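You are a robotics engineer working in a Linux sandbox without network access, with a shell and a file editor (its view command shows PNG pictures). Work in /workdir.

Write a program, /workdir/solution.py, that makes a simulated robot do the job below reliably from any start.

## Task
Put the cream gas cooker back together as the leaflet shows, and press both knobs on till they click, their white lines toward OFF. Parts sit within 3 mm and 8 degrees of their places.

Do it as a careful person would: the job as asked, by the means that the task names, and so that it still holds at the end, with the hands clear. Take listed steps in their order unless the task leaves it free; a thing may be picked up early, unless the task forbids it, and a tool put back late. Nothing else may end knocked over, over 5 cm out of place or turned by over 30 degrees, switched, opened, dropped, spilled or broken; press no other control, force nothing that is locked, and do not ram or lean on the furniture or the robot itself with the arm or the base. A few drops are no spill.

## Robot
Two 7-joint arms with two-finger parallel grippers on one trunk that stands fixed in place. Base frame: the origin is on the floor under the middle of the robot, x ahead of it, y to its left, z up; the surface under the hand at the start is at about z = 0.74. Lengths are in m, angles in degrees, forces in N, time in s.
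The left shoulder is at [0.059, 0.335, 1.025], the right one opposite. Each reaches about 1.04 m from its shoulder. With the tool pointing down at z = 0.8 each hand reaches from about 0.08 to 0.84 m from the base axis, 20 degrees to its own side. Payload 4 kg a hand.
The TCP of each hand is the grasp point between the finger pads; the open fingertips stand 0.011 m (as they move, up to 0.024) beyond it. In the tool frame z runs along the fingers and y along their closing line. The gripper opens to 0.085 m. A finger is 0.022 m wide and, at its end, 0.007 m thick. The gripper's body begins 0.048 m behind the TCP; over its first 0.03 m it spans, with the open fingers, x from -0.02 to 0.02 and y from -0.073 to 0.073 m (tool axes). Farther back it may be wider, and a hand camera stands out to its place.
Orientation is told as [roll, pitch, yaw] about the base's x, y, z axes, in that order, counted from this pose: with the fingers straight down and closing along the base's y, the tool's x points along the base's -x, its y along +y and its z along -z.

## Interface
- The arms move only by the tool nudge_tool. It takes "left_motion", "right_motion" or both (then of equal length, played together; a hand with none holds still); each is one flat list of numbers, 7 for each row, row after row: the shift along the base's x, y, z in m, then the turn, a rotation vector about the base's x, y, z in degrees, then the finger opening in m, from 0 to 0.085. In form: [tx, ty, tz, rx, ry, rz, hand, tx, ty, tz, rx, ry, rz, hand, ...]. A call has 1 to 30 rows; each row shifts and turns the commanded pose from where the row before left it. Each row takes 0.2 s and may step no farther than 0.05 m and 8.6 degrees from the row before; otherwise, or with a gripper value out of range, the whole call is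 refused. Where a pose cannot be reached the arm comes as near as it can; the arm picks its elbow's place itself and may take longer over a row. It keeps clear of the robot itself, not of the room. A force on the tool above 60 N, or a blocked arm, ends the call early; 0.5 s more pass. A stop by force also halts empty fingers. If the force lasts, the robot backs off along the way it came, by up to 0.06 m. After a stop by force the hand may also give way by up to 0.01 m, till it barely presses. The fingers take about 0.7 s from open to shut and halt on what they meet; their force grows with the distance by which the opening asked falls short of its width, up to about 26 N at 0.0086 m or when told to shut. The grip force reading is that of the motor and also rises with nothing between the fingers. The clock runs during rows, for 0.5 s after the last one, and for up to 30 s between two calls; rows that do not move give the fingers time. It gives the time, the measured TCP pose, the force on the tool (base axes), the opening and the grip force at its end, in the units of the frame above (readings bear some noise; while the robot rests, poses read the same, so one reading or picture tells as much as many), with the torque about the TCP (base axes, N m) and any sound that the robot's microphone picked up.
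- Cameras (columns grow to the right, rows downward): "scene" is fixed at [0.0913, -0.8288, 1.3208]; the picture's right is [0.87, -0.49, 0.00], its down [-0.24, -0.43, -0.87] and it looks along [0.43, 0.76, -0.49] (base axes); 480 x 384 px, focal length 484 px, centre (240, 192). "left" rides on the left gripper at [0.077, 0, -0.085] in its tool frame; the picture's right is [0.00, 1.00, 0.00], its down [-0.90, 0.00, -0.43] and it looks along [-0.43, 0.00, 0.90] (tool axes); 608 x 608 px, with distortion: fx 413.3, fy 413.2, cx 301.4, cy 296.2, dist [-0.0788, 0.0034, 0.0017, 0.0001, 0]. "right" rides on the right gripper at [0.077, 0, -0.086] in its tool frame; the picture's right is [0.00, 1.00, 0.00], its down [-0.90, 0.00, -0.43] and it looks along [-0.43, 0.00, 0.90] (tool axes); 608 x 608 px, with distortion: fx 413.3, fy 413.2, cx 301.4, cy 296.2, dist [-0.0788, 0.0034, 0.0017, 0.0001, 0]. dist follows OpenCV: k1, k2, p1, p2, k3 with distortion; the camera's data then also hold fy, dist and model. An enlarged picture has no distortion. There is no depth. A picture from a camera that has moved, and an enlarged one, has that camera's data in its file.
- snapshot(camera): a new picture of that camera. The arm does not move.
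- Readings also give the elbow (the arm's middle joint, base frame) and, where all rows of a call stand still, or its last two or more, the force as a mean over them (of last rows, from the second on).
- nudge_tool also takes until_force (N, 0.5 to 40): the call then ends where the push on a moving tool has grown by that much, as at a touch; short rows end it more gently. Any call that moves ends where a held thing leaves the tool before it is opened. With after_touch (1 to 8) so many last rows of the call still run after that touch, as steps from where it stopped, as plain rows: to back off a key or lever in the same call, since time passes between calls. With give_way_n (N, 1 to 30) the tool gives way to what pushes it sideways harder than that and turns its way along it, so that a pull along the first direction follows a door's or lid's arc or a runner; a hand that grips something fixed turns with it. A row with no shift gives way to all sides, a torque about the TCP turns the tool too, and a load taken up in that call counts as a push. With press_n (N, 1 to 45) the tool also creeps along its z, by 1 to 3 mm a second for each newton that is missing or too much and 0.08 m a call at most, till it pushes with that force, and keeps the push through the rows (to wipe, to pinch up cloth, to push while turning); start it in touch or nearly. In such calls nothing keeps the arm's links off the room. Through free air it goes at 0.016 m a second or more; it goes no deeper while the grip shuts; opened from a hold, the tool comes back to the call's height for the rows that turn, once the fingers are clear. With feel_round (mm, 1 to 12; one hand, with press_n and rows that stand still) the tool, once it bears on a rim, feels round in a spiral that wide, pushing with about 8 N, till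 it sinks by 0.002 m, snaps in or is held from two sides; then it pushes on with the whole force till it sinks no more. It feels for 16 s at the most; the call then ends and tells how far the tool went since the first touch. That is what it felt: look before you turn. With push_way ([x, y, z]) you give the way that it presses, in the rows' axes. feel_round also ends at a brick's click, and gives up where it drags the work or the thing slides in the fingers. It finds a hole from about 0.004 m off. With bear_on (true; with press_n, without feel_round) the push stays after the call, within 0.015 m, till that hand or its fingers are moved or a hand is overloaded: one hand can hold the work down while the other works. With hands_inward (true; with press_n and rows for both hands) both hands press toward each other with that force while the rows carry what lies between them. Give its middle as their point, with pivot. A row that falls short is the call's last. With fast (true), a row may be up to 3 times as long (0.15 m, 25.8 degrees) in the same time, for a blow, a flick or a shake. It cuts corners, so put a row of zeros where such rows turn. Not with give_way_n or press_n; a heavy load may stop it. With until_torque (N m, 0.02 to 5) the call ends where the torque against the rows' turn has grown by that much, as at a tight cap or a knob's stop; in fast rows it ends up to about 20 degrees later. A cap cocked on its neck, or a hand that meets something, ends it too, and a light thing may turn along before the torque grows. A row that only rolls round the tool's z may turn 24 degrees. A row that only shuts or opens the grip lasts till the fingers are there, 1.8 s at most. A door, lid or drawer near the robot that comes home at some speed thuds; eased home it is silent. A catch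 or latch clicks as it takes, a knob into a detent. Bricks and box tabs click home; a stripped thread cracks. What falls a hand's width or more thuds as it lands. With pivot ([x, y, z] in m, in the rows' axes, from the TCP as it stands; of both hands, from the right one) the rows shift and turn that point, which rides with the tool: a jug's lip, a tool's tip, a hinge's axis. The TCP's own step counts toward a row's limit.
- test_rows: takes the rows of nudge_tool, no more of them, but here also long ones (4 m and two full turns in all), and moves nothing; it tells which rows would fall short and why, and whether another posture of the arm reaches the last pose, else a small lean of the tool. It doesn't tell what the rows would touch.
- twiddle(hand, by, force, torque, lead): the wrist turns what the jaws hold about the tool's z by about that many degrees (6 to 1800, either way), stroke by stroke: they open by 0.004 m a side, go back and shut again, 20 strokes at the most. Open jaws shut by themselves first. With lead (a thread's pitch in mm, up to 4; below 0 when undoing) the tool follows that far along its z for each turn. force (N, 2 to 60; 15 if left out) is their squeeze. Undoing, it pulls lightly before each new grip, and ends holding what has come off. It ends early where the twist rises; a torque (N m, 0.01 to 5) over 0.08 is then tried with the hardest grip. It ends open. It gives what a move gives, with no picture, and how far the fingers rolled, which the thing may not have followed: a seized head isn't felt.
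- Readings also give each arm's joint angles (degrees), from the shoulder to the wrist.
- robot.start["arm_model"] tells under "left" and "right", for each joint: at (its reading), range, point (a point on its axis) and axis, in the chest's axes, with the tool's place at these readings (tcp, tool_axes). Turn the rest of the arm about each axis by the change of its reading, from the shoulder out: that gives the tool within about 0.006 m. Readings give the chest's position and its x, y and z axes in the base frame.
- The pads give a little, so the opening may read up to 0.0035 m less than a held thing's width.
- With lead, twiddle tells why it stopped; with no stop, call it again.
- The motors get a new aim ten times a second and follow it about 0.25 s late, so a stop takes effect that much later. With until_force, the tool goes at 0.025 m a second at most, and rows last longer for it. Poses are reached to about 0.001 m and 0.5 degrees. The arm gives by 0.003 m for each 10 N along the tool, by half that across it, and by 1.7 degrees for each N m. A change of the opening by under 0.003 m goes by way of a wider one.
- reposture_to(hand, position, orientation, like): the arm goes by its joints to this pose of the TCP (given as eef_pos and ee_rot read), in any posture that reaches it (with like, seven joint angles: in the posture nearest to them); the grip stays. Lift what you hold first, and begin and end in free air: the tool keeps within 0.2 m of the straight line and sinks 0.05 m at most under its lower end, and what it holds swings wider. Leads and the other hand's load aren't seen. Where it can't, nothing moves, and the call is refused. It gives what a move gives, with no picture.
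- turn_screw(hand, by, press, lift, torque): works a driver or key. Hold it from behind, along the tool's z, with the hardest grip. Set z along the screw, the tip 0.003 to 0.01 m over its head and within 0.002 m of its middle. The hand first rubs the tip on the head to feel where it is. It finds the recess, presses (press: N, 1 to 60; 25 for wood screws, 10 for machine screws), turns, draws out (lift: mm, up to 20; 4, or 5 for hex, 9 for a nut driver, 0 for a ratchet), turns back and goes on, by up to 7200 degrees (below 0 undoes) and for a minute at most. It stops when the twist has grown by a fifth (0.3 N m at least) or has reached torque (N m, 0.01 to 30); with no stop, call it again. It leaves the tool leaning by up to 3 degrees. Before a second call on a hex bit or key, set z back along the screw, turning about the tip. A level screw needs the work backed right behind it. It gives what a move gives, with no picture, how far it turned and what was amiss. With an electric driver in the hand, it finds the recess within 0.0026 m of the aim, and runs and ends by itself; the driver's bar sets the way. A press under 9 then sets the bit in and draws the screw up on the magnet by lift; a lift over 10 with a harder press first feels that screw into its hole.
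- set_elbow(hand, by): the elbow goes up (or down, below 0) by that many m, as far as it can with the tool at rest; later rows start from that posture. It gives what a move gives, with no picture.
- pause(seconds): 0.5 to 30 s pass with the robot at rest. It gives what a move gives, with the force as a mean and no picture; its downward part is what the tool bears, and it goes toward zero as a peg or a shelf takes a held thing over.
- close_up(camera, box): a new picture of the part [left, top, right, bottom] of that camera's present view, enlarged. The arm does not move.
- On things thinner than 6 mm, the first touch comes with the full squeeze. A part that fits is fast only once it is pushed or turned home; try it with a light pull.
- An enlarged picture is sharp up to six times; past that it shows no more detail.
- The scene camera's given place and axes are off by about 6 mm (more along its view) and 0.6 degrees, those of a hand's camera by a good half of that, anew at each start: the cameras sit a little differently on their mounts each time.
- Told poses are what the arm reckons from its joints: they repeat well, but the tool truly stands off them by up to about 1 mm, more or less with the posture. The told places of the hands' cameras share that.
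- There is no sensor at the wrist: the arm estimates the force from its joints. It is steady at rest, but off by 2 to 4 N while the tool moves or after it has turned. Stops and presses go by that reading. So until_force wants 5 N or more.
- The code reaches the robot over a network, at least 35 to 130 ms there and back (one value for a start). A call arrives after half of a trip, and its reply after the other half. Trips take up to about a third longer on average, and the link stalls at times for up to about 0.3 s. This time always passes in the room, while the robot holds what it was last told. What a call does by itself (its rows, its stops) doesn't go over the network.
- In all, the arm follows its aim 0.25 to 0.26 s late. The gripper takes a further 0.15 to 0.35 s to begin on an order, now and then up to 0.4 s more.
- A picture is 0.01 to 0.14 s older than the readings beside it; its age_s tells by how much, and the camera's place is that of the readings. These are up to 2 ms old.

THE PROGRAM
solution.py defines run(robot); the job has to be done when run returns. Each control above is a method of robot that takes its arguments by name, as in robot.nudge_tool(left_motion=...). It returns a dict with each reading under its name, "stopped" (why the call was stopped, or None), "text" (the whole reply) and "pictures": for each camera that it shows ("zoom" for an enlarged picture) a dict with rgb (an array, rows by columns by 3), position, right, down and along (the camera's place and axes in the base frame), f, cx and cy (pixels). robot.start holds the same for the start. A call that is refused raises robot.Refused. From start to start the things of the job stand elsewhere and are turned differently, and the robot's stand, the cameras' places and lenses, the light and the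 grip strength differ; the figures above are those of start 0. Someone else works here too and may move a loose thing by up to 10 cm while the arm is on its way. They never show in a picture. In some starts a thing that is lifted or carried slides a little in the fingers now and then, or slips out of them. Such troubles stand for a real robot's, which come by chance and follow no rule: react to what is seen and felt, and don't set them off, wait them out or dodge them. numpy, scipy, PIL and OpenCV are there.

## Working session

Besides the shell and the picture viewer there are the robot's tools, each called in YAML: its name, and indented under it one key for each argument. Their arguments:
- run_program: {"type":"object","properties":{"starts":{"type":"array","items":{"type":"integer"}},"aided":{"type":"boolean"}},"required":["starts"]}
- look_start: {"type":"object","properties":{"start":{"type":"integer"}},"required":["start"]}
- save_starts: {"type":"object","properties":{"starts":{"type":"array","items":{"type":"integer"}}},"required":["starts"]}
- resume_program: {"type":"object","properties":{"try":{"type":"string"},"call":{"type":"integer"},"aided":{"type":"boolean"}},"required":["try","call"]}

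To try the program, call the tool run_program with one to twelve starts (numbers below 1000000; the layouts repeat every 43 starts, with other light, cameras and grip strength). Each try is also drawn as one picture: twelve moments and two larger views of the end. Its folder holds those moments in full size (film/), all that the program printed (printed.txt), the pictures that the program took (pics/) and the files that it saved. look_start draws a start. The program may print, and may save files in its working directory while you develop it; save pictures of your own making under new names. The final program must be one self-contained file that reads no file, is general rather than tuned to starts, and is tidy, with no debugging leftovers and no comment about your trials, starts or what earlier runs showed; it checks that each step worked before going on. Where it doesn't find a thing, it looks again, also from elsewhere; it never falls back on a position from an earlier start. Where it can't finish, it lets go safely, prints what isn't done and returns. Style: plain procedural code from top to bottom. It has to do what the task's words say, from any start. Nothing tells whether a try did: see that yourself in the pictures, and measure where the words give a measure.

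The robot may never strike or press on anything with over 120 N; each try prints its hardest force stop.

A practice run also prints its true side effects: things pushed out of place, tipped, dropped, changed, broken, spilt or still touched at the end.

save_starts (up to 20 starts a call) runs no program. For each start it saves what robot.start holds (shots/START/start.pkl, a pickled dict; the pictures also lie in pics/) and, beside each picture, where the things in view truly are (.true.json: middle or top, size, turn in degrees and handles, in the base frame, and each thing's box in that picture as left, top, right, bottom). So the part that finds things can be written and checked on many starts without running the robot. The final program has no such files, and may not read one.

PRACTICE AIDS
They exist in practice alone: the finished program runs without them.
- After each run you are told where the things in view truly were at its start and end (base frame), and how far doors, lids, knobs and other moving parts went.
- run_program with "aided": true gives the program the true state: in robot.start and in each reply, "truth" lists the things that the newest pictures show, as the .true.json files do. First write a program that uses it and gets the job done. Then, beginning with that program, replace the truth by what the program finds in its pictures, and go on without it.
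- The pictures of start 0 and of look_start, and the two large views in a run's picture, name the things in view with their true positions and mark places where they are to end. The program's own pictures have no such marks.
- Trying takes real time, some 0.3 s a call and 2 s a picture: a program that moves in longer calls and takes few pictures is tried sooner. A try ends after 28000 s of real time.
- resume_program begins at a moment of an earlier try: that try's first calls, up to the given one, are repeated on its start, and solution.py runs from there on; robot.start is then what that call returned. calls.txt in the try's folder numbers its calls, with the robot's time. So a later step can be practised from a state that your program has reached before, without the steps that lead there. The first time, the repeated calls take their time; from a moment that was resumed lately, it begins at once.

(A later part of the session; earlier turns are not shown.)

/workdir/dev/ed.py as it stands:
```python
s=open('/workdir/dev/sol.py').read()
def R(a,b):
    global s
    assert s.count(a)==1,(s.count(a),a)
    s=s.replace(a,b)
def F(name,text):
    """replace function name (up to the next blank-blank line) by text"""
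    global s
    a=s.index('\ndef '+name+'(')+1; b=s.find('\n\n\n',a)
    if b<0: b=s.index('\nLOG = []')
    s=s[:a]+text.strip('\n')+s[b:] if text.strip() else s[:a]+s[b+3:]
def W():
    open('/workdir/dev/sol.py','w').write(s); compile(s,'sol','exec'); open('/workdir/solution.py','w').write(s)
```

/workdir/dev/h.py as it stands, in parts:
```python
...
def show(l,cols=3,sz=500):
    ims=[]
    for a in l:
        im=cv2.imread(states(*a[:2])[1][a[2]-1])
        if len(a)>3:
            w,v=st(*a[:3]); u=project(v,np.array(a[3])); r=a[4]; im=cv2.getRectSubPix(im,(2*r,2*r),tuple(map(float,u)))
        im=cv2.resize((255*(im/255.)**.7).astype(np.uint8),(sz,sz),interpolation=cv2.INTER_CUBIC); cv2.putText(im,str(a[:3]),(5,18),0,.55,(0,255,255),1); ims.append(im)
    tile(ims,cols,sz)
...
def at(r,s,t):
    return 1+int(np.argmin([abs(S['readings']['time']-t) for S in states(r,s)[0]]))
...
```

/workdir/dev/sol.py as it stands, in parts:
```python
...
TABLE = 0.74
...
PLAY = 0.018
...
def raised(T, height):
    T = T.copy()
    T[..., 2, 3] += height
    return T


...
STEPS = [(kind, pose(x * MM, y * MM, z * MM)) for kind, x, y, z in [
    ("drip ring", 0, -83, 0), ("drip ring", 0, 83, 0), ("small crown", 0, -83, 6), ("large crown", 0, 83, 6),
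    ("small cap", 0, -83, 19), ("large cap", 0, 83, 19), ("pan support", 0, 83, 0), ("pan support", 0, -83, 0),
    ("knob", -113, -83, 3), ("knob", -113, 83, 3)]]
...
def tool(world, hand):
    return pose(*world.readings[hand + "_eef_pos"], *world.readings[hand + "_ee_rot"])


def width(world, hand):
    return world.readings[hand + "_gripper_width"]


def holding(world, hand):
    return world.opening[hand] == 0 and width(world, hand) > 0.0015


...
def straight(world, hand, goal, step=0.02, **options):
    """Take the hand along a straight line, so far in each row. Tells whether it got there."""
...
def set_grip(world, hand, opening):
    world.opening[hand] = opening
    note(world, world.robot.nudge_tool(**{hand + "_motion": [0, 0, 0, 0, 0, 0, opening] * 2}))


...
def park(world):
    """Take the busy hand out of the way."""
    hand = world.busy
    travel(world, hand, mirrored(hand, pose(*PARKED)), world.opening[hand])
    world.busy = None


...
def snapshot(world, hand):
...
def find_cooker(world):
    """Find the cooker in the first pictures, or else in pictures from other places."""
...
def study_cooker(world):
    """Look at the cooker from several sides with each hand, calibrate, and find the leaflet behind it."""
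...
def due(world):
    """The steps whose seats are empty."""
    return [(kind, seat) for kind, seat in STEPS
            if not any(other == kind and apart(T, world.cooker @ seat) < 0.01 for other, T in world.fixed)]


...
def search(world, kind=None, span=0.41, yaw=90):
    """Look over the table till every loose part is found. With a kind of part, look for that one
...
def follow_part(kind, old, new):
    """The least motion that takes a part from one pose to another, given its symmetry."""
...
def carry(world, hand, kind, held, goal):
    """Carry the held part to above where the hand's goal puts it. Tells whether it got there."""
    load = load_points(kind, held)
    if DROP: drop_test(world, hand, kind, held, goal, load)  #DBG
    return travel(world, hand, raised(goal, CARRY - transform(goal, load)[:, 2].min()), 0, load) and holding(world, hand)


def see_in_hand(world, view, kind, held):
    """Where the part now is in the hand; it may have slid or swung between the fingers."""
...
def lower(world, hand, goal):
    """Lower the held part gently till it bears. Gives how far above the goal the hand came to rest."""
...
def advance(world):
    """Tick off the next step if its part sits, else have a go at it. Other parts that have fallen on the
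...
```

```bash
cd /workdir/dev; python3 - <<'E'
from ed import *
F('set_down','''
def sink(world, hand):
    """Lower what the hand holds, wherever it is, till it bears."""
    if holding(world, hand):
        here = tool(world, hand)
        straight(world, hand, raised(here, TABLE + 0.02 - here[2, 3]), 0.004, until_force=6)


def set_down(world, hand, kind, held, place, goal):
    """Lower the held part onto a place."""
    if holding(world, hand) and carry(world, hand, kind, held, goal):
        held = see_in_hand(world, snapshot(world, hand), kind, held)
        lower(world, hand, follow_part(kind, goal @ held, place) @ goal)
    else:
        sink(world, hand)
''')
R('''    if find_cooker(world) and study_cooker(world):
        search(world)
        for _ in range(5 * len(STEPS)):
            if not due(world) or not advance(world):
                break
    park(world)
''','''    try:
        if find_cooker(world) and study_cooker(world):
            search(world)
            for _ in range(5 * len(STEPS)):
                if not due(world) or not advance(world):
                    break
        park(world)
    except robot.Refused as refusal:
        print("Stopped:", refusal)
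        sink(world, world.busy)
        set_grip(world, world.busy, min(width(world, world.busy) + PLAY, 0.085))
''')
W()
E
cat drop.py; python3 drop.py '{"ring":0.2,"crown":0.3,"cap":0.3,"support":0.2,"knob":0.5,"where":[0.5,0.5,1],"yaw":9}'; diff sol.py ../solution.py
```

```text
import sys,re
s=open('/workdir/dev/sol.py').read()
open('/workdir/solution.py','w').write(s.replace('DROP = {}','DROP = '+sys.argv[1]))
1292c1292
< DROP = {}  #DBG
---
> DROP = {"ring":0.2,"crown":0.3,"cap":0.3,"support":0.2,"knob":0.5,"where":[0.5,0.5,1],"yaw":9}  #DBG
```

run_program:
  starts: [101,102,103,104,105,106,107,108]
  aided: true

```text
start 101: the program ran to its end; ended at 699 s after 302 calls; force stops 0; side effects: none; picture: runs/024_start101/film.png
truly, at the start (base frame, m): steel drip ring middle [0.506, 0.22, 0.749], turned 90.0 degrees; large brass burner crown middle [0.445, -0.43, 0.75], turned -81.0 degrees; large black burner cap middle [0.651, 0.423, 0.748], turned -106.0 degrees; iron pan support middle [0.742, 0.277, 0.765], turned 177.0 degrees; steel drip ring middle [0.539, -0.229, 0.749], turned -164.0 degrees; small brass burner crown middle [0.611, 0.241, 0.75], turned -17.0 degrees; small black burner cap middle [0.616, -0.401, 0.748], turned -9.0 degrees; iron pan support middle [0.788, -0.296, 0.765], turned -4.0 degrees; green cooker knob middle [0.872, 0.416, 0.751], turned -122.0 degrees; green cooker knob middle [0.636, -0.34, 0.751], turned -172.0 degrees
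truly, at the end (base frame, m): steel drip ring middle [0.69, 0.083, 0.804], turned -176.0 degrees; large brass burner crown middle [0.69, 0.083, 0.811], turned 28.0 degrees; large black burner cap middle [0.69, 0.082, 0.822], turned 8.0 degrees; iron pan support middle [0.691, 0.082, 0.82], turned 90.0 degrees; steel drip ring middle [0.69, -0.083, 0.804], turned 109.0 degrees; small brass burner crown middle [0.691, -0.083, 0.811], turned 38.0 degrees; small black burner cap middle [0.69, -0.083, 0.822], turned 21.0 degrees; iron pan support middle [0.69, -0.083, 0.82], turned 90.0 degrees; green cooker knob middle [0.577, 0.083, 0.809], turned -91.0 degrees; green cooker knob middle [0.577, -0.083, 0.809], turned -90.0 degrees

start 102: the program ran to its end; ended at 1080 s after 523 calls; force stops 0; side effects: none; picture: runs/024_start102/film.png
truly, at the start (base frame, m): steel drip ring middle [0.434, 0.315, 0.749], turned -93.0 degrees; large brass burner crown middle [0.375, -0.379, 0.75], turned -154.0 degrees; large black burner cap middle [0.413, 0.426, 0.748], turned -96.0 degrees; iron pan support middle [0.625, 0.29, 0.765], turned -72.0 degrees; steel drip ring middle [0.364, -0.263, 0.749], turned -90.0 degrees; small brass burner crown middle [0.325, 0.372, 0.75], turned 30.0 degrees; small black burner cap middle [0.481, -0.433, 0.748], turned 113.0 degrees; iron pan support middle [0.629, -0.241, 0.765], turned -87.0 degrees; green cooker knob middle [0.502, 0.424, 0.751], turned -58.0 degrees; green cooker knob middle [0.567, -0.417, 0.751], turned 12.0 degrees
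truly, at the end (base frame, m): steel drip ring middle [0.541, 0.082, 0.804], turned -121.0 degrees; large brass burner crown middle [0.54, 0.082, 0.811], turned -23.0 degrees; large black burner cap middle [0.54, 0.082, 0.822], turned -136.0 degrees; iron pan support middle [0.541, 0.082, 0.82], turned -90.0 degrees; steel drip ring middle [0.54, -0.083, 0.804], turned -70.0 degrees; small brass burner crown middle [0.54, -0.083, 0.811], turned -103.0 degrees; small black burner cap middle [0.54, -0.083, 0.822], turned 144.0 degrees; iron pan support middle [0.541, -0.082, 0.82], turned -90.0 degrees; green cooker knob middle [0.427, 0.083, 0.809], turned -89.0 degrees; green cooker knob middle [0.427, -0.083, 0.809], turned -90.0 degrees

start 103: the program ran to its end; ended at 817 s after 358 calls; force stops 0; side effects: none; picture: runs/024_start103/film.png
truly, at the start (base frame, m): steel drip ring middle [0.512, 0.28, 0.749], turned 23.0 degrees; large brass burner crown middle [0.536, -0.412, 0.75], turned -125.0 degrees; large black burner cap middle [0.594, 0.42, 0.748], turned -90.0 degrees; iron pan support middle [0.732, 0.259, 0.765], turned -17.0 degrees; steel drip ring middle [0.537, -0.243, 0.749], turned -143.0 degrees; small brass burner crown middle [0.501, 0.405, 0.75], turned 10.0 degrees; small black burner cap middle [0.784, -0.434, 0.748], turned 61.0 degrees; iron pan support middle [0.725, -0.271, 0.765], turned -173.0 degrees; green cooker knob middle [0.813, 0.411, 0.751], turned -54.0 degrees; green cooker knob middle [0.656, -0.41, 0.751], turned 65.0 degrees
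truly, at the end (base frame, m): steel drip ring middle [0.691, 0.083, 0.804], turned 113.0 degrees; large brass burner crown middle [0.69, 0.083, 0.811], turned -37.0 degrees; large black burner cap middle [0.69, 0.083, 0.822], turned -120.0 degrees; iron pan support middle [0.69, 0.083, 0.82], turned -90.0 degrees; steel drip ring middle [0.69, -0.082, 0.804], turned -18.0 degrees; small brass burner crown middle [0.69, -0.084, 0.811], turned -72.0 degrees; small black burner cap middle [0.69, -0.084, 0.822], turned -171.0 degrees; iron pan support middle [0.69, -0.083, 0.82], turned -90.0 degrees; green cooker knob middle [0.577, 0.083, 0.809], turned -90.0 degrees; green cooker knob middle [0.577, -0.083, 0.809], turned -90.0 degrees

start 104: the program ran to its end; ended at 728 s after 320 calls; force stops 0; side effects: none; picture: runs/024_start104/film.png
truly, at the start (base frame, m): steel drip ring middle [0.418, 0.237, 0.749], turned -83.0 degrees; large brass burner crown middle [0.508, -0.429, 0.75], turned -17.0 degrees; large black burner cap middle [0.558, 0.438, 0.748], turned -113.0 degrees; iron pan support middle [0.635, 0.287, 0.765], turned -85.0 degrees; steel drip ring middle [0.381, -0.26, 0.749], turned 98.0 degrees; small brass burner crown middle [0.362, 0.355, 0.75], turned -135.0 degrees; small black burner cap middle [0.712, -0.385, 0.748], turned -169.0 degrees; iron pan support middle [0.568, -0.279, 0.765], turned -61.0 degrees; green cooker knob middle [0.429, 0.35, 0.751], turned -99.0 degrees; green cooker knob middle [0.631, -0.43, 0.751], turned 19.0 degrees; cooker leaflet middle [0.853, -0.108, 0.873], turned -92.0 degrees
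truly, at the end (base frame, m): steel drip ring middle [0.541, 0.083, 0.804], turned -94.0 degrees; large brass burner crown middle [0.54, 0.082, 0.811], turned 23.0 degrees; large black burner cap middle [0.539, 0.082, 0.822], turned -146.0 degrees; iron pan support middle [0.54, 0.083, 0.82], turned -90.0 degrees; steel drip ring middle [0.54, -0.082, 0.804], turned 106.0 degrees; small brass burner crown middle [0.54, -0.083, 0.811], turned -2.0 degrees; small black burner cap middle [0.541, -0.082, 0.822], turned -139.0 degrees; iron pan support middle [0.541, -0.083, 0.82], turned -90.0 degrees; green cooker knob middle [0.427, 0.083, 0.809], turned -90.0 degrees; green cooker knob middle [0.427, -0.083, 0.809], turned -90.0 degrees

start 105: the program ran to its end; ended at 570 s after 273 calls; force stops 0; side effects: none; picture: runs/024_start105/film.png
truly, at the start (base frame, m): steel drip ring middle [0.469, 0.291, 0.749], turned -170.0 degrees; large brass burner crown middle [0.525, -0.326, 0.75], turned 179.0 degrees; large black burner cap middle [0.55, 0.487, 0.748], turned 85.0 degrees; iron pan support middle [0.684, 0.336, 0.765], turned -104.0 degrees; steel drip ring middle [0.451, -0.197, 0.749], turned -62.0 degrees; small brass burner crown middle [0.406, 0.409, 0.75], turned -72.0 degrees; small black burner cap middle [0.615, -0.36, 0.748], turned 63.0 degrees; iron pan support middle [0.697, -0.239, 0.765], turned 180.0 degrees; green cooker knob middle [0.456, -0.345, 0.751], turned 164.0 degrees
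truly, at the end (base frame, m): steel drip ring middle [0.59, 0.132, 0.804], turned 175.0 degrees; large brass burner crown middle [0.59, 0.132, 0.811], turned 163.0 degrees; large black burner cap middle [0.589, 0.132, 0.822], turned 57.0 degrees; iron pan support middle [0.591, 0.132, 0.82], turned -90.0 degrees; steel drip ring middle [0.589, -0.033, 0.804], turned -132.0 degrees; small brass burner crown middle [0.59, -0.033, 0.811], turned -116.0 degrees; small black burner cap middle [0.591, -0.033, 0.822], turned 92.0 degrees; iron pan support middle [0.591, -0.033, 0.82], turned 180.0 degrees; green cooker knob middle [0.477, 0.133, 0.809], turned -89.0 degrees; green cooker knob middle [0.477, -0.033, 0.809], turned -90.0 degrees

start 106: the program ran to its end; ended at 644 s after 305 calls; force stops 0; side effects: none; picture: runs/024_start106/film.png
truly, at the start (base frame, m): steel drip ring middle [0.456, 0.291, 0.749], turned 172.0 degrees; large brass burner crown middle [0.461, -0.359, 0.75], turned 63.0 degrees; large black burner cap middle [0.573, 0.441, 0.748], turned -87.0 degrees; iron pan support middle [0.662, 0.302, 0.765], turned -103.0 degrees; steel drip ring middle [0.42, -0.219, 0.749], turned -91.0 degrees; small brass burner crown middle [0.447, 0.444, 0.75], turned -27.0 degrees; small black burner cap middle [0.609, -0.376, 0.748], turned 15.0 degrees; iron pan support middle [0.654, -0.228, 0.765], turned -177.0 degrees; green cooker knob middle [0.676, 0.423, 0.751], turned -2.0 degrees; green cooker knob middle [0.367, -0.317, 0.751], turned 67.0 degrees
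truly, at the end (base frame, m): steel drip ring middle [0.59, 0.133, 0.804], turned 156.0 degrees; large brass burner crown middle [0.591, 0.133, 0.811], turned 138.0 degrees; large black burner cap middle [0.59, 0.133, 0.822], turned -149.0 degrees; iron pan support middle [0.591, 0.133, 0.82], turned -90.0 degrees; steel drip ring middle [0.59, -0.033, 0.804], turned -133.0 degrees; small brass burner crown middle [0.59, -0.033, 0.811], turned -77.0 degrees; small black burner cap middle [0.59, -0.032, 0.822], turned 43.0 degrees; iron pan support middle [0.59, -0.033, 0.82], turned 180.0 degrees; green cooker knob middle [0.477, 0.133, 0.809], turned -90.0 degrees; green cooker knob middle [0.477, -0.033, 0.809], turned -91.0 degrees

start 107: the program ran to its end; ended at 887 s after 383 calls; force stops 0; side effects: none; picture: runs/024_start107/film.png
truly, at the start (base frame, m): steel drip ring middle [0.496, 0.255, 0.749], turned -105.0 degrees; large brass burner crown middle [0.517, -0.379, 0.75], turned 54.0 degrees; large black burner cap middle [0.626, 0.376, 0.748], turned 55.0 degrees; iron pan support middle [0.694, 0.243, 0.765], turned 87.0 degrees; steel drip ring middle [0.522, -0.241, 0.749], turned 59.0 degrees; small brass burner crown middle [0.469, 0.4, 0.75], turned -171.0 degrees; small black burner cap middle [0.696, -0.418, 0.748], turned -62.0 degrees; iron pan support middle [0.731, -0.258, 0.765], turned -69.0 degrees; green cooker knob middle [0.814, 0.421, 0.751], turned 109.0 degrees; green cooker knob middle [0.875, -0.268, 0.751], turned -14.0 degrees
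truly, at the end (base frame, m): steel drip ring middle [0.64, 0.083, 0.804], turned -44.0 degrees; large black burner cap middle [0.641, 0.083, 0.822], turned 36.0 degrees; iron pan support middle [0.64, 0.083, 0.82], turned 90.0 degrees; steel drip ring middle [0.639, -0.083, 0.804], turned -5.0 degrees; small brass burner crown middle [0.64, -0.082, 0.811], turned -138.0 degrees; iron pan support middle [0.64, -0.083, 0.82], turned 90.0 degrees; green cooker knob middle [0.527, 0.083, 0.809], turned -90.0 degrees; green cooker knob middle [0.527, -0.083, 0.809], turned -90.0 degrees

start 108: the program ran to its end; ended at 771 s after 278 calls; force stops 0; side effects: gh small cap on the floor; picture: runs/024_start108/film.png
truly, at the start (base frame, m): steel drip ring middle [0.537, 0.281, 0.749], turned -94.0 degrees; large brass burner crown middle [0.574, -0.391, 0.75], turned -141.0 degrees; large black burner cap middle [0.661, 0.435, 0.748], turned 128.0 degrees; iron pan support middle [0.748, 0.274, 0.765], turned 155.0 degrees; steel drip ring middle [0.553, -0.259, 0.749], turned -13.0 degrees; small brass burner crown middle [0.556, 0.431, 0.75], turned 145.0 degrees; small black burner cap middle [0.479, -0.427, 0.748], turned -23.0 degrees; iron pan support middle [0.744, -0.27, 0.765], turned -68.0 degrees; green cooker knob middle [0.792, 0.41, 0.751], turned -12.0 degrees; green cooker knob middle [0.665, -0.409, 0.751], turned -171.0 degrees
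truly, at the end (base frame, m): steel drip ring middle [0.69, 0.083, 0.804], turned -10.0 degrees; large brass burner crown middle [0.691, 0.083, 0.811], turned -124.0 degrees; large black burner cap middle [0.661, 0.435, 0.748], turned 128.0 degrees; iron pan support middle [0.748, 0.274, 0.765], turned 155.0 degrees; steel drip ring middle [0.691, -0.083, 0.804], turned -57.0 degrees; small brass burner crown middle [0.69, -0.083, 0.811], turned 65.0 degrees; iron pan support middle [0.744, -0.27, 0.765], turned -68.0 degrees; green cooker knob middle [0.792, 0.41, 0.751], turned -12.0 degrees; green cooker knob middle [0.665, -0.409, 0.751], turned -171.0 degrees
Not done: right small cap, left large cap, left pan support, right pan support, right knob, left knob
```

```bash
cd /workdir/dev; cp sol.py ../solution.py; python3 sm.py 24 24 | uniq | grep -v "PRESS\|stray?" | cut -c1-150
```

```text
== 024_start103 plans 19 pics 94 search 12 
  93.3 !! DROPPED drip ring 0.09 [530.9 -219.6 870 1.0 2.3 -7.0]
  99.0   NEW drip ring [558.1 -261.6 740 0 0 0]
 264.7   GONE small cap [783.6 -433.5 740 0 0 0.6]
 278.1   NEW small cap [783.3 -432.3 740 0 0 0.5]
 286.9   GONE small cap [783.2 -432.6 740 0 0 -0.2]
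 298.9   NEW small cap [783.4 -432.3 740 0 0 0.4]
 334.4 !! DROPPED small cap 1.0 [697.1 -76.2 867.8 -0.4 -2.7 129.5]
 340.5   SEATED? small crown [-0.3 0.6 0 0 0 0] 0.13 0.82
 352.2 !! stray small cap [334.9 -243.6 763.6 -93.0 75.2 -22.7] 91 0.32 -0.6
 371.8 !! stray small cap [688.7 -83.5 813.5 0.2 0 -1.1] 0 0.97 -0.2
 379.7 !! stray small cap [688.7 -83.6 813.2 -2.4 0 -0.5] 2 0.91 -0.2
 442.4 !! DROPPED pan support 1.0 [687.4 77.9 868.4 0.5 -1.6 -89.6]
 459.2 !! stray pan support [693.7 79.7 800.4 0.1 -0.1 -3.4] 0 0.88 -0.6
 470.1 !! stray pan support [693.6 79.6 800.5 0 0 -3.4] 0 0.86 -0.5
 516.3   GONE pan support [724.7 -270.8 740 0 0 6.8]
 516.3   NEW pan support [802.2 -298.8 740 0 0 5.9]
 580.5 !! DROPPED knob 1.0 [580.6 -81.4 867.3 0.7 -4.1 1.2]
 595.7 !! stray knob [589.5 -65.6 809.3 -30.9 86.4 -34.7] 87 0.96 0.1
 603.5 !! stray knob [589.4 -65.6 809.5 -86.4 23.8 -91.4] 87 0.88 0.4
 603.5 PLAN knob [589.4 -65.6 809.5 -86.4 23.8 -91.4] 6.3 False right 50 [599.4 -66.1 825.7 0 3.3 177.2] [588.5 -359.8 771.6 0 0 -90]
 629.9   HELD knob [-0.5 -0.9 0.4 6.8 0.5 -0.1] 0.97 0.7
 654.4 !! stray knob [591.2 -371.5 754.7 -89.6 27.1 -0.3] 90 0.93 -1.3
 661.5 !! stray knob [590.9 -370.7 756.5 -90.6 29.5 -0.9] 91 0.82 0.5
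 661.5 PLAN knob [590.9 -370.7 756.5 -90.6 29.5 -0.9] 1.66 False right 50 [591.2 -341.2 765.8 0 52.6 89.4] [586.8 -370.4 769.4 0 -38.0 -80]
 696.1   HELD knob [-5.4 0 -3.7 -5.0 0.4 -0.1] 0.34 0.73
 717.7   NEW knob [588.3 -379.9 740 0 0 -141.5]
 762.1   | heard: pop
== 024_start102 plans 23 pics 137 search 16 
 225.5 !! DROPPED large crown 0.36 [493.5 -270.1 875.6 1.8 5.3 54.7]
 234.9   NEW large crown [502.5 -264.8 740 0 0 0]
 327.2 !! DROPPED large cap 1.0 [537.3 69.7 868.1 -9.1 9.3 -35.3]
 340.6 !! stray large cap [569.1 57.0 813.8 16.7 18.6 1.5] 25 0.85 -1.2
 348.7 !! stray large cap [568.9 56.9 813.9 17.7 18.1 2.8] 25 0.84 -1.3
 405.3   | stopped (left hand): the held thing left the tool; the commanded pose is now the measured one [540.8 121.4 932.1 0.2 12.1 90.2]
 405.3   at left [540.6 121.7 932.1 0 12.0 89.8] J [ 15  32  -1  85 -12  59  79] FAILED [540.8 121.4 932.1 0.2 12.1 90.2]
 421.4 !! stray pan support [589.8 193.4 769.7 -25.1 -0.1 12.7] 25 0.96 -0.4
 429.1 !! stray pan support [589.7 193.3 769.9 -25.2 -0.1 12.7] 25 0.95 -0.2
 508.1 !! wrong width
 516.1   GONE knob [566.9 -417.1 740 0 0 101.3]
 516.1   NEW knob [546.4 -365.1 740 0 0 91.9]
 540 !! DROPPED knob 0.94 [437.0 -97.8 867.5 -3.2 2.4 7.9]
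 554.5 !! stray knob [451.0 -388.0 757.2 99.8 21.7 -135.1] 99 0.78 -1.0
 561.5 !! stray knob [451.3 -387.8 757.0 100.5 25.6 -133.8] 99 0.82 -1.3
 561.5 PLAN knob [451.3 -387.8 757.0 100.5 25.6 -133.8] 5.44 False right 50 [442.3 -377.7 770.6 0 -9.4 -48.4] [579.2 -379.5 771.6 0 0 -100]
 589.6   HELD knob [-0.1 -0.1 0.3 -4.2 -0.1 -0.7] 1.0 0.7
 609.9   NEW knob [580.7 -381.4 740 0 0 -98.7]
 630.4   HELD knob [8.9 -0.5 -1.1 0.7 0.4 -7.7] 0.49 0.93
 632.1   HELD knob [6.2 0.4 0.4 3.9 0.5 -8.5] 0.46 0.88
 637.3   DOWN [-0.3 0.2 11.0 0.2 0.2 0.3] [0.1, 0.4, -1.0] True []
 639.7   HELD knob [7.8 -0.4 0.7 -0.1 -0.2 -0.1] 0.39 0.77
 641.7   HELD knob [7.3 -1.2 0 -7.9 -0.2 93.3] 0.49 0.88
 647.6   HELD knob [8.4 -1.3 -2.4 4.3 -14.1 151.6] 0.4 0.9
 654.3   DOWN [0.2 -0.3 11.2 -0.1 0.1 0.1] [0.5, -1.0, 1.0] True []
 657.5   HELD knob [7.8 -0.4 0 -0.3 -0.4 -7.7] 0.48 0.89
 659.2   HELD knob [8.1 -0.1 0.7 0.1 0.1 -8.4] 0.45 0.89
 661.0   HELD knob [8.9 0 -0.7 -4.9 -0.3 -6.8] 0.5 0.89
 666.3   DOWN [-0.4 0.4 9.6 0.2 0 -0.1] [-2.7, 1.6, 0.8] True []
 668.7   HELD knob [8.4 -0.2 -0.1 -0.6 0.7 -7.4] 0.46 0.89
 673.8   DOWN [-0.6 0.8 9.9 0.1 -0.5 -0.1] [0.7, -1.4, 0.3] True []
 676.1   HELD knob [7.4 1.1 -0.9 -4.8 -1.4 -6.4] 0.52 0.89
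 681.3   DOWN [0.3 0.3 9.3 -0.1 0 0.2] [-1.0, -1.5, 1.5] True []
 683.6   HELD knob [7.1 0.2 -0.2 -0.2 -7.2 0.1] 0.46 0.77
 685.6   HELD knob [4.8 0.1 1.7 0.2 -16.9 0.1] 0.53 0.72
 687.5   HELD knob [7.9 -0.6 -1.5 -2.8 -0.2 -13.9] 0.46 0.92
 692.5   DOWN [-0.7 0.2 11.6 -0.1 0.1 -0.1] [-0.3, 2.6, 2.3] True []
 698.8   | heard: thud
 698.8   | stopped (right hand): the held thing left the tool; the commanded pose is now the measured one [581.3 -382.0 894.7 -0.3 0.2 -128.5]
 698.8   at right [580.7 -381.4 894.7 0 0 -128.7] J [-6 36  0 83  0 60 57] FAILED [581.3 -382.0 894.7 -0.3 0.2 -128.5]
 712.4 !! stray knob [602.5 -360.1 754.9 -106.8 86.3 98.0] 91 0.86 -1.2
 719.6 !! stray knob [602.5 -360.1 754.9 -93.6 72.0 111.6] 91 0.88 -1.2
 719.6 PLAN knob [602.5 -360.1 754.9 -93.6 72.0 111.6] 5.09 False right 40 [590.6 -361.5 775.9 1.1 -10 -65.2] [579.3 -359.5 777.6 0 0 170]
 770.7   NEW knob [580 -364.1 740 0 0 -99.1]
 791.1   HELD knob [5.2 -2.8 -0.3 -0.9 -5.7 103.9] 0.45 0.92
 797.2   HELD knob [4.9 -1.8 0.2 10.5 2.3 157.4] 0.47 0.9
 801.6   HELD knob [2.4 -0.6 0.7 -5.0 0.6 -166.5] 0.5 0.86
 806.6   DOWN [0.1 -0.2 11.7 0 0 -0.3] [2.4, -1.4, 0.8] True []
 809.0   HELD knob [4.8 0.4 -2.3 -3.9 0.6 -50] 0.45 0.93
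 820   HELD knob [2.8 0.5 0.4 4.9 -0.1 0] 0.43 0.73
 825.1   DOWN [0.6 0.6 10.9 0 -0.5 0.1] [0.3, -0.6, 0.5] True []
 827.2   HELD knob [4.9 -0.4 -0.8 0.1 -0.5 -4.0] 0.44 0.92
 832.4   DOWN [0.4 0.6 10.9 0 0 0.1] [1.8, 0.7, 0.3] True []
 834.5   HELD knob [5.0 -1.2 -0.9 0.1 0.7 97.3] 0.52 0.92
 841.1   HELD knob [4.0 -1.7 0 -1.1 0.5 159.0] 0.5 0.91
 845.7   HELD knob [4.5 -0.8 -1.2 5.1 -0.5 -179.7] 0.52 0.88
 850.9   DOWN [-0.2 0.4 9.8 0.1 0 -0.1] [-2.9, 0.6, 2.1] True []
 853.5   HELD knob [4.1 -0.3 -1.4 -11.2 2.2 -165.9] 0.53 0.92
 855.5   HELD knob [2.6 0.2 -0.3 -0.2 0 0.1] 0.4 0.8
 866.8   HELD knob [5.1 -0.1 -0.2 -4.9 0.3 -2.7] 0.44 0.92
 871.8   DOWN [0.5 1.1 11.1 0 -0.1 0] [-0.7, 0.8, 3.0] True []
 874.0   HELD knob [4.7 -0.7 0.1 -4.1 -0.4 -1.9] 0.45 0.9
 879.0   DOWN [0.3 -0.6 11.0 0 0 -0.1] [0, -1.9, -0.5] True []
 884.5   HELD knob [9.8 -4.2 -0.9 12.1 4.3 159.3] 0.54 0.88
 904.7   NEW knob [585.2 -360.1 740 0 0 -101.6]
 909.9   GONE knob [585.2 -360.1 740 0 0 -101.6]
 922.0 !! stray knob [583.4 -369.0 755.3 91.6 51.1 169.9] 91 0.85 -0.8
 929.4 !! stray knob [583.1 -368.8 756.3 100.1 81.0 178.3] 92 0.88 0.1
 929.4 PLAN knob [583.1 -368.8 756.3 100.1 81.0 178.3] 1.67 False right 50 [589.1 -339.8 765.1 0 53.6 78.4] [577.6 -350.1 769.4 0 -38.0 -80]
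 964.9   HELD knob [-0.4 0.3 -1.4 -2.4 -5.6 17.0] 0.75 0.82
 971.0   | stopped in row 1 (right hand): the held thing left the tool; the commanded pose is now the measured one [577.3 -352.5 788.2 1.2 -32.1 -80.2
 971.0   DOWN [-0.2 -0.7 16.6 0.1 -0.1 0.4] [0, 0, 0.1] True []
 982.4   NEW knob [578.5 -335.7 740 0 0 -121.9]
1038.1 !! DROPPED knob 0.16 [507.3 364.3 867.2 -4.1 -3.1 25.8]
1048.6   NEW knob [509.5 367.6 740 0 0 28.7]
== 024_start105 plans 14 pics 70 search 11 
 135.2 !! DROPPED drip ring 1.0 [576.7 -38.9 866.4 -0.2 -1.1 -49.5]
 148.1 !! stray drip ring [591.7 -25.0 799.5 -5.4 0.4 -4.8] 5 0.9 1.1
 157.0 !! stray drip ring [591.6 -24.9 799.8 -5.8 1.2 4.3] 6 0.91 0.9
 247.5   GONE small crown [406.2 408.7 740 0 0 2.6]
 247.5   NEW small crown [495.2 399.4 740 0 0 -0.4]
 460.8 !! DROPPED knob 0.15 [476.9 -298.5 868.6 0.4 3.3 -92.7]
 472.0   NEW knob [449.1 -250.6 740 0 0 -77.1]
 512.4   | heard: pop
 524.3 PLAN knob [691.6 53.2 740 0 0 62.3] 6.8 True left 41 [694.8 53.3 779.4 0 5.0 -177.7] [478.8 130.2 837.4 0 5.0 119.9]
== 024_start101 plans 16 pics 73 search 6 
 285.8   GONE large cap [652.1 423.0 740 0 0 1.6]
 285.8   NEW large cap [706.7 394.7 740 0 0 -3.1]
 309.9 !! DROPPED large cap 0.8 [711.5 148.2 867.2 1.5 -1.0 -24.5]
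 318.9   NEW large cap [524.8 221.9 756.0 180 0 0.3]
 318.9 PLAN large cap [524.8 221.9 756.0 180 0 0.3] 1.94 False left 78 [529.1 227.1 766.3 0 -38.0 -129.3] [550.3 339.9 771.3 0 66.0 -90]
 380.4   NEW large cap [552.6 314.6 740 0 0 -0.7]
 441.6 !! DROPPED pan support 1.0 [686.2 67.1 872.0 -4.7 -6.0 -94.3]
 460.4 !! stray pan support [685.2 76.0 800.2 -2.5 -2.7 -4.5] 4 0.88 -1.0
 471.3 !! stray pan support [685.2 76.0 800.2 -2.5 -2.7 -4.5] 4 0.88 -1.0
 570 !! DROPPED knob 0.7 [611.1 -154.1 867.7 3.1 -2.0 -21.9]
 581.4   NEW knob [540.1 -247.6 740 0 0 55.3]
 631.0   | heard: pop
 672.5   HELD knob [1.6 0.7 -3.2 0.3 -1.7 -1.5] 0.82 0.83
== 024_start108 plans 7 pics 97 search 55 Not done: right small cap, left large cap, left pan support, right pan support, right knob, left knob;
  97.4 !! DROPPED drip ring 1.0 [675.0 -89.2 867.3 -2.0 0.5 -79.7]
 112.9 !! stray drip ring [692.7 -89.8 799.8 5.5 0.7 6.1] 6 0.86 1.3
 122.4 !! stray drip ring [692.5 -89.6 800.4 5.9 0.1 11.9] 6 0.86 1.5
 226.0   | stopped in row 7 (left hand): the held thing left the tool; the commanded pose is now the measured one [556.1 429.0 876.0 -0.4 -12.2 78.1]
 237.2   NEW small crown [559.0 431.7 740 0 0 0.1]
 332.6   | heard: thud
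 332.6   | stopped in row 7 (right hand): the held thing left the tool; the commanded pose is now the measured one [480.7 -426.2 892.9 -0.1 0 -90]
 415.9 !! stray small cap [696.0 79.5 850.9 -51.3 69.0 95.6] 77 0.32 10.6
 438.4 !! stray small cap [221.6 427.7 762.2 0.4 76.2 -169.6] 76 0.28 0.6
 508.2 !! stray small cap [893.0 -175.6 807.8 44.5 77.9 6.3] 81 0.58 -12.5
 525.1 !! stray small cap [904.8 -184.6 820.1 -173.9 83.2 -36.5] 97 0.26 -7.1
 575.3 !! stray small cap [683.9 87.5 847.1 -2.8 86.9 -121.3] 87 0.16 2.9
 588.8 !! stray small cap [718.3 337.8 763.7 -14.9 14.2 0.1] 20 0.36 -3.0
 639.5 !! stray small cap [421.8 -305.0 760.1 1.2 87.6 40] 88 0.24 -3.6
 707.9 !! stray small cap [695.8 84.2 850.1 20.8 73.3 -167.2] 74 0.34 9.8
 740.3 !! stray small cap [661.4 431.7 749.4 26.6 14.5 -1.7] 30 0.47 -3.9
 761.1 !! stray small cap [421.9 308.7 760.7 -73.3 81.2 -111.5] 87 0.29 -2.9
== 024_start106 plans 15 pics 80 search 12 
 148.3   HELD drip ring [0.5 -1.9 -4.0 -1.2 0.3 -0.2] 0.76 0.7
 225.1 !! DROPPED large crown 1.0 [597.1 115.2 867.0 2.9 2.1 92.8]
 249.4 !! stray large crown [612.2 268.4 793.1 54.9 78.8 -137.7] 84 0.4 0.1
 263.5 !! stray large crown [590.6 133.5 800 0.7 0.1 -13.2] 1 0.95 0.1
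 271.4 !! stray large crown [590.4 133.3 800.6 0.6 0 -21.4] 1 0.91 0.4
 321.8   GONE large cap [574.4 441.3 740 0 0 1.8]
 331.9   NEW large cap [615.4 483.0 740 0 0 0.3]
 356.3 !! DROPPED large cap 1.0 [600.1 134.1 866.7 0.7 0 -29.8]
 362.0   SEATED? large crown [0.3 0.8 0 0 0 1.0] 0.49 0.84
 371.1 !! stray large cap [586.1 146.1 819.6 0.6 -0.3 -3.2] 1 0.95 -1.5
 378.7 !! stray large cap [585.6 145.8 820.6 0 0.6 -7.7] 1 0.93 -0.5
 494.6   | heard: thud
 494.6   | stopped (right hand): the held thing left the tool; the commanded pose is now the measured one [465.8 -149.2 897.7 -0.3 -4.9 -59.0]
 494.6   at right [475.7 -33.5 896.4 0 -5.0 9.9] J [ 28  27   1 100   5  52  90] FAILED [465.8 -149.2 897.7 -0.3 -4.9 -59.0]
 506.1   NEW knob [494.9 -264.8 740 0 0 -71.5]
 546.0   | heard: pop
 583.7 !! DROPPED knob 1.0 [475.3 131.7 867.4 -1.1 -4.4 -3.3]
 599.4 !! stray knob [477.6 133.0 804.2 14.6 20.4 -6.1] 25 0.99 3.4
 606.9 !! stray knob [477.6 133.0 804.1 14.9 20.3 -4.3] 25 0.94 3.2
== 024_start104 plans 15 pics 81 search 10 
 170.2 !! DROPPED small crown 0.69 [560.1 90.4 876.1 3.4 -1.2 -94.5]
 178.3   GONE large cap [556.4 437.4 740 0 0 -0.2]
 178.3   NEW small crown [737.0 118.0 760 -180 0 -0.5]
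 178.3 PLAN small crown [737.0 118.0 760 -180 0 -0.5] 3.1 False left 62 [733.7 124.3 768.7 0 -30 -62.2] [698.9 58.6 769.1 0 60 90]
 252.1 !! stray small crown [702.4 49.4 761.3 -89.0 78.0 -179.1] 90 0.95 -0.7
 260.6 !! stray small crown [702.1 49.2 762.1 -94.9 86.8 175.1] 90 0.96 0
 260.6 PLAN small crown [702.1 49.2 762.1 -94.9 86.8 175.1] 1.96 False right 62 [702.1 20.5 769.0 0 60.3 -90] [698.9 52.9 768.7 0 -30 90]
 291.6 !! refused it found no way there; nothing moved [698.9 52.9 895.6 0 -30 90]
 335.6   NEW small crown [696.6 59.7 740 0 0 0]
 446.2   GONE pan support [567.2 -279.6 740 0 0 28.6]
 446.2   NEW pan support [629.9 -271.0 740 0 0 27.8]
 471.4 !! stray large cap [555.6 436.3 742.1 0.1 -3.0 -2.6] 3 0.81 1.4
 478.0 !! stray large cap [557.1 437.6 739.5 0.3 0.3 -6.7] 0 0.74 -0.6
 630.9   | heard: pop
 669.7 !! DROPPED knob 1.0 [423.9 71.5 867.0 -1.0 -0.2 -1.9]
 684.1 !! stray knob [401.8 20.4 795.2 0 -0.7 0.6] 1 0.97 1.9
 691.4 !! stray knob [401.8 20.4 795.0 0 0.7 0.8] 1 0.91 1.6
== 024_start107 plans 19 pics 96 search 10 
 249.5 !! DROPPED small cap 0.13 [694.0 -380.6 867.3 -5.8 1.4 -0.5]
 259.1   NEW small cap [727.8 -372.2 756.0 -180 0 -0.3]
 259.1 PLAN small cap [727.8 -372.2 756.0 -180 0 -0.3] 5.59 False right 66 [727.8 -372.2 766.0 0 0 -84.1] [560.2 -380.4 766.0 0 0 -100]
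 302.8   NEW small cap [560.8 -379.6 756.0 -180 0 2.8]
 302.8 PLAN small cap [560.8 -379.6 756.0 -180 0 2.8] 1.9 False right 66 [562.9 -370.3 767.5 0 -45.0 -102.6] [563.8 -359.5 767.8 0 59.0 80]
 323.4 !! refused it found no way there; nothing moved [563.8 -359.5 894.9 0 59.0 80]
 363.2   NEW small cap [563.7 -351.8 740 0 0 0.7]
 484.4 !! DROPPED pan support 0.48 [695.0 -155.2 863.5 2.9 3.6 62.4]
 503.7 !! stray pan support [691.9 -151.4 769.3 0 25.2 -34.2] 25 0.87 -0.8
 514.1 !! stray pan support [691.6 -151.3 769.7 0 25.2 -34.2] 25 0.88 -0.3
 613.9   | heard: pop
 661.6 !! DROPPED knob 1.0 [530.2 99.0 866.9 1.4 1.8 -2.0]
 677.8 !! stray knob [499.7 155.4 810.3 -103.4 87.2 -177.4] 91 0.92 1.1
 684.8 !! stray knob [499.7 155.2 810.6 -93.9 74.4 -167.8] 91 0.91 1.3
 684.8 PLAN knob [499.7 155.2 810.6 -93.9 74.4 -167.8] 3.79 False left 50 [505.7 127.1 821.0 14.3 45.2 -64.0] [570 274.1 768.4 0 -45.0 30]
 700.5   GONE knob [499.8 155.1 810.6 -93.9 74.4 -167.8]
 723.0 !! stray knob [500.2 155.1 809.4 87.7 76.9 13.9] 89 0.87 0.2
 730.4 !! stray knob [499.7 155.0 810.2 -79.8 87.3 -153.4] 90 0.86 1.0
 730.4 PLAN knob [499.7 155.0 810.2 -79.8 87.3 -153.4] 5.33 False left 50 [502.8 144.6 825.9 0 0.5 106.4] [579.5 359.7 771.6 0 0 100]
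 781.6 !! stray knob [577.6 370.2 756.8 -126.7 87.6 154.0] 91 0.92 0.6
 789.0 !! stray knob [578.0 370.7 756.3 100.7 79.4 20.6] 92 0.92 0.1
 789.0 PLAN knob [578.0 370.7 756.3 100.7 79.4 20.6] 1.66 False left 50 [583.2 341.5 764.9 0 54.0 -80] [579.4 370.1 769.4 0 -38.0 90]
 824.2   HELD knob [1.5 0 -1.1 -0.8 3.1 159.7] 0.82 0.82
 845.0   NEW knob [579.1 378.9 740 0 0 -99.6]
```

View /workdir/runs/024_start107/film.png

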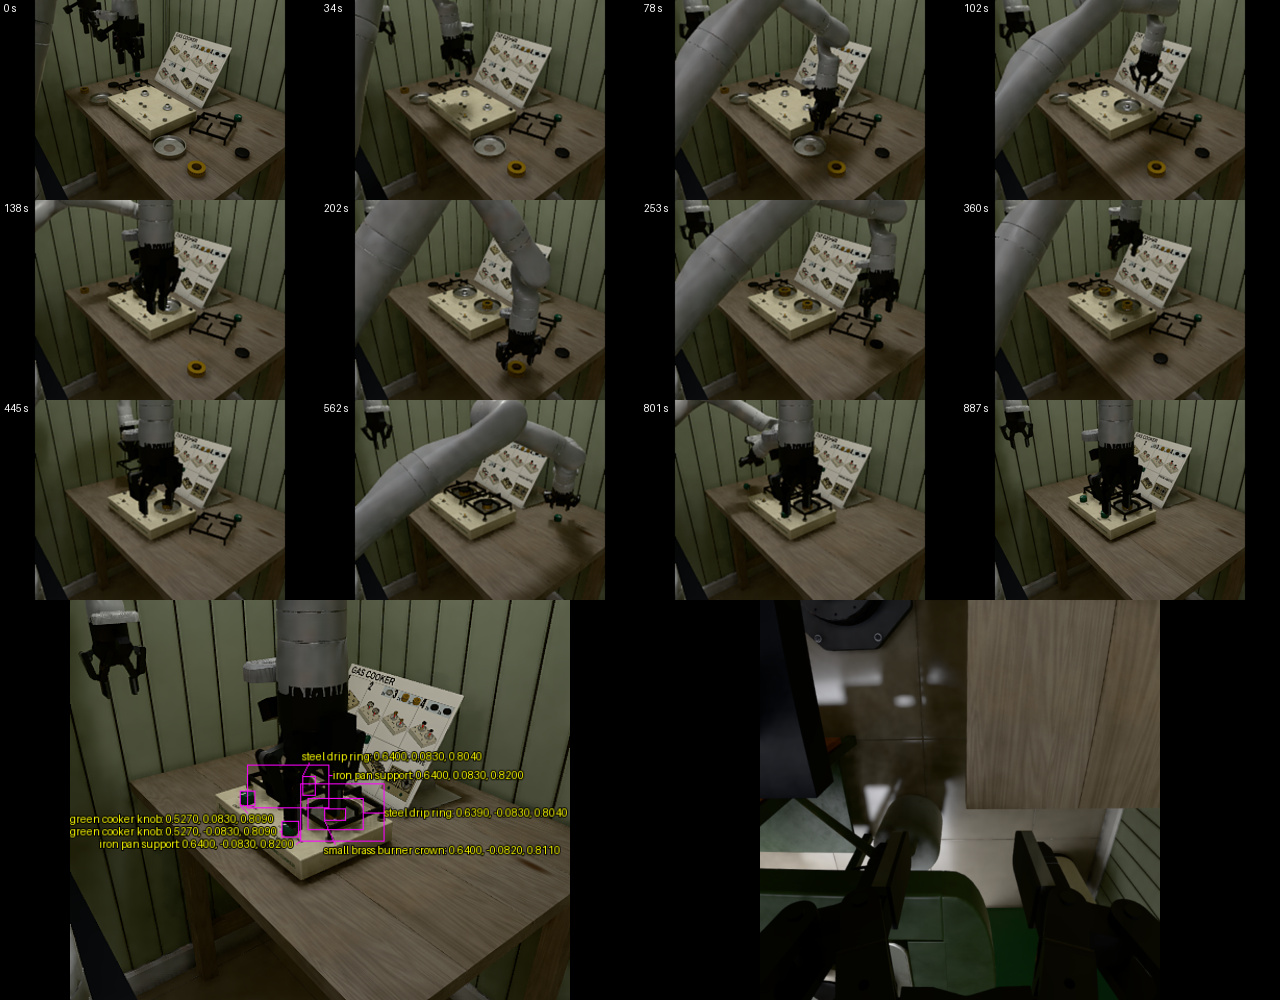

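```bash
cd /workdir/dev; awk '$1>=600 && $1<=631' ../runs/024_start102/log.txt | cut -c1-140; echo; awk '$1>=255 && $1<=320' ../runs/024_start103/log.txt | grep -v "  at"| cut -c1-140; echo; grep "large cap" ../runs/024_start104/log.txt | cut -c1-140; cat > t24.py <<'E'
from h import *
show([(24,102,at(24,102,609.9),(.58,-.381,.75),50),(24,102,at(24,102,619),(.58,-.381,.75),90),(24,102,at(24,102,630.4)),
(24,103,at(24,103,264.7),(.783,-.433,.75),110),(24,103,at(24,103,286.9),(.783,-.433,.75),110),(24,104,at(24,104,178.3),(.556,.437,.75),70)])
E
python3 t24.py
```

```text
 606.4   at right [540.3 -17.8 1022.5 0.0 2.0 -90.0] J [32 37  1 57 -2 84 58]
 606.4   pic 72 right 0.0852
 606.4   HOB [0.1 -0.1 -0.1 0.2 0.0 -0.1] 0.83 0.3
 606.4   SEATED? pan support [0.8 0.6 -0.4 0.0 0.0 0.0] 0.86 0.9
 606.4   HOB [0.3 -0.1 0.3 0.1 0.0 -0.1] 0.83 0.3
 606.4   SEATED? pan support [0.6 -0.7 -0.2 -0.0 -0.0 0.1] 0.91 0.66
 606.4 SEARCH ['knob', 'knob']
 609.9   at right [578.3 -393.4 1056.1 0.0 2.0 -90.0] J [-7 29  1 64 -2 85 99]
 609.9   pic 73 right 0.0852
 609.9     loc knob [580.7 -381.4 740.0 -0.0 0.0 -98.7] 0.65 1.0 True
 609.9   NEW knob [580.7 -381.4 740.0 -0.0 0.0 -98.7]
 609.9 PLAN knob [580.7 -381.4 740.0 -0.0 0.0 -98.7] 0.28 True right 50 [580.7 -381.4 767.6 -0.0 -0.0 -128.7] [427.1 -82.1 825.6 0.0 -0.0 -3
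 615.1   at right [580.7 -381.4 892.0 -0.0 -0.0 -128.7] J [-5 37  0 83  0 59 57]
 615.1   pic 74 right 0.0503
 619.1   pic 75 right 0.0503
 624.6   GRIP knob [-0.3 0.1 0.7 0.5 0.1 0.1] 0.036 43.8 [1.0, -1.1, 2.7]
 630.4   at right [427.1 -82.1 895.4 0.0 -0.0 -30.2] J [ 32  27  -2 100   1  51 114]
 630.4   pic 76 right 0.0355
 630.4   HELD knob [8.9 -0.5 -1.1 0.7 0.4 -7.7] 0.49 0.93
 630.4   HOB [0.7 -0.8 -0.3 -0.1 -0.1 -0.1] 0.83 0.19

 259.1   pic 28 right 0.0659
 259.1     loc small cap [783.6 -433.5 740.0 0.0 0.0 0.6] 1.0 1.0 True
 264.7   pic 29 right 0.0659
 264.7     loc small cap [783.7 -433.6 740.0 0.0 0.0 0.0] 0.99 1.0 False
 264.7     loc small cap [783.7 -433.6 740.0 0.0 0.0 0.5] 0.99 1.0 False
 264.7   GONE small cap [783.6 -433.5 740.0 0.0 0.0 0.6]
 273.9   pic 30 right 0.0853
 273.9   HOB [-0.4 0.8 0.3 0.1 -0.0 0.0] 0.88 0.67
 273.9   SEATED? small crown [-0.0 -0.7 -0.1 0.0 0.0 2.7] 0.91 0.8
 273.9   HOB [-0.4 0.8 0.5 0.1 -0.0 0.0] 0.88 0.67
 273.9   SEATED? large crown [0.1 -0.3 -0.1 0.0 0.0 -0.2] 1.0 0.79
 273.9 SEARCH ['small cap']
 278.1   pic 31 right 0.0853
 278.1     loc knob [655.4 -408.6 740.0 -0.0 0.0 154.0] 0.94 1.0 True
 278.1     loc small cap [783.3 -432.3 740.0 0.0 0.0 0.5] 0.99 1.0 True
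 278.1   NEW small cap [783.3 -432.3 740.0 0.0 0.0 0.5]
 278.1 PLAN small cap [783.3 -432.3 740.0 0.0 0.0 0.5] 0.91 True right 66 [781.5 -427.5 768.5 -0.0 -22.0 -69.5] [686.2 -79.3 842.5 0.0 -22.0
 282.2   pic 32 right 0.0659
 282.2     loc small cap [783.2 -432.6 740.0 0.0 0.0 -0.2] 0.95 1.0 True
 286.9   pic 33 right 0.0659
 286.9     loc small cap [783.3 -432.7 740.0 0.0 0.0 -1.6] 0.78 1.0 False
 286.9   GONE small cap [783.2 -432.6 740.0 0.0 0.0 -0.2]
 294.4   pic 34 right 0.0853
 294.4   HOB [-0.7 0.8 0.2 0.1 -0.0 0.0] 0.89 0.66
 294.4   SEATED? small crown [0.1 -0.7 -0.1 -0.0 -0.0 -2.4] 0.92 0.8
 294.4   HOB [-0.7 0.8 0.4 0.1 -0.0 0.0] 0.89 0.67
 294.4   SEATED? large crown [0.1 -0.3 -0.0 0.0 0.0 1.0] 0.99 0.79
 294.4 SEARCH ['small cap']
 298.9   pic 35 right 0.0853
 298.9     loc knob [655.5 -408.6 740.0 -0.0 0.0 154.0] 0.93 1.0 True
 298.9     loc small cap [783.4 -432.3 740.0 0.0 0.0 0.4] 0.99 1.0 True
 298.9   NEW small cap [783.4 -432.3 740.0 0.0 0.0 0.4]
 298.9 PLAN small cap [783.4 -432.3 740.0 0.0 0.0 0.4] 1.06 True right 66 [779.5 -429.1 768.5 0.0 22.0 140.4] [689.4 -88.2 842.5 0.0 22.0 -9
 310.6   pic 36 right 0.0659
 310.6     loc small cap [784.1 -432.4 740.0 0.0 0.0 0.3] 1.0 1.0 True
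 315.5   pic 37 right 0.0659
 315.5     loc small cap [784.0 -432.8 740.0 -0.0 0.0 3.7] 0.88 1.0 True

  45.0 SEARCH ['drip ring', 'drip ring', 'small crown', 'large crown', 'small cap', 'large cap', 'pan support', 'pan support', 'knob', 'knob
  49.6 SEARCH ['drip ring', 'drip ring', 'small crown', 'large cap', 'pan support', 'pan support', 'knob', 'knob']
  56.5     loc large cap [556.4 437.4 740.0 -0.0 0.0 -0.2] 1.0 1.0 True
  56.5   NEW large cap [556.4 437.4 740.0 -0.0 0.0 -0.2]
 178.3   GONE large cap [556.4 437.4 740.0 -0.0 0.0 -0.2]
 242.1 SEARCH ['small crown', 'large cap']
 327.7 SEARCH ['small crown', 'large cap']
 443.6 SEARCH ['large cap']
 446.2   stray? large cap [751.7 -226.7 843.3 58.2 72.5 45.6] 0.51 6
 446.2 SEARCH ['large cap']
 450.4   stray? large cap [188.5 -344.5 745.8 -2.2 -1.7 0.0] 0.21 6
 450.4 SEARCH ['large cap']
 455.4   stray? large cap [780.5 -156.6 827.3 39.3 60.1 22.5] 0.58 6
 455.4 SEARCH ['large cap']
 465.7   stray? large cap [555.3 438.9 738.9 0.8 -0.1 0.2] 0.93 9
 471.4 !! stray large cap [555.6 436.3 742.1 0.1 -3.0 -2.6] 3 0.81 1.4
 478.0 !! stray large cap [557.1 437.6 739.5 0.3 0.3 -6.7] 0 0.74 -0.6
 478.0 PLAN large cap [557.1 437.6 739.5 0.3 0.3 -6.7] 0.49 True left 78 [557.2 436.5 763.9 0.2 -5.3 93.3] [538.4 81.8 838.4 0.0 -5.0 60.1]
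 486.1     loc large cap [557.0 437.3 739.5 0.3 0.3 -6.8] 0.97 1.0 True
 491.2     loc large cap [556.9 437.6 739.5 0.3 0.3 -7.2] 0.92 1.0 True
 498.0   GRIP large cap [-0.0 0.1 0.8 0.1 -0.2 -0.1] 0.0592 21.4 [-0.2, -1.9, -0.3]
 502.7   HELD large cap [0.2 0.6 0.6 0.3 0.1 0.0] 0.8 0.71
 513.0   SEATED? large cap [-0.6 -0.4 -0.2 0.0 0.0 -0.5] 0.97 1.0
```

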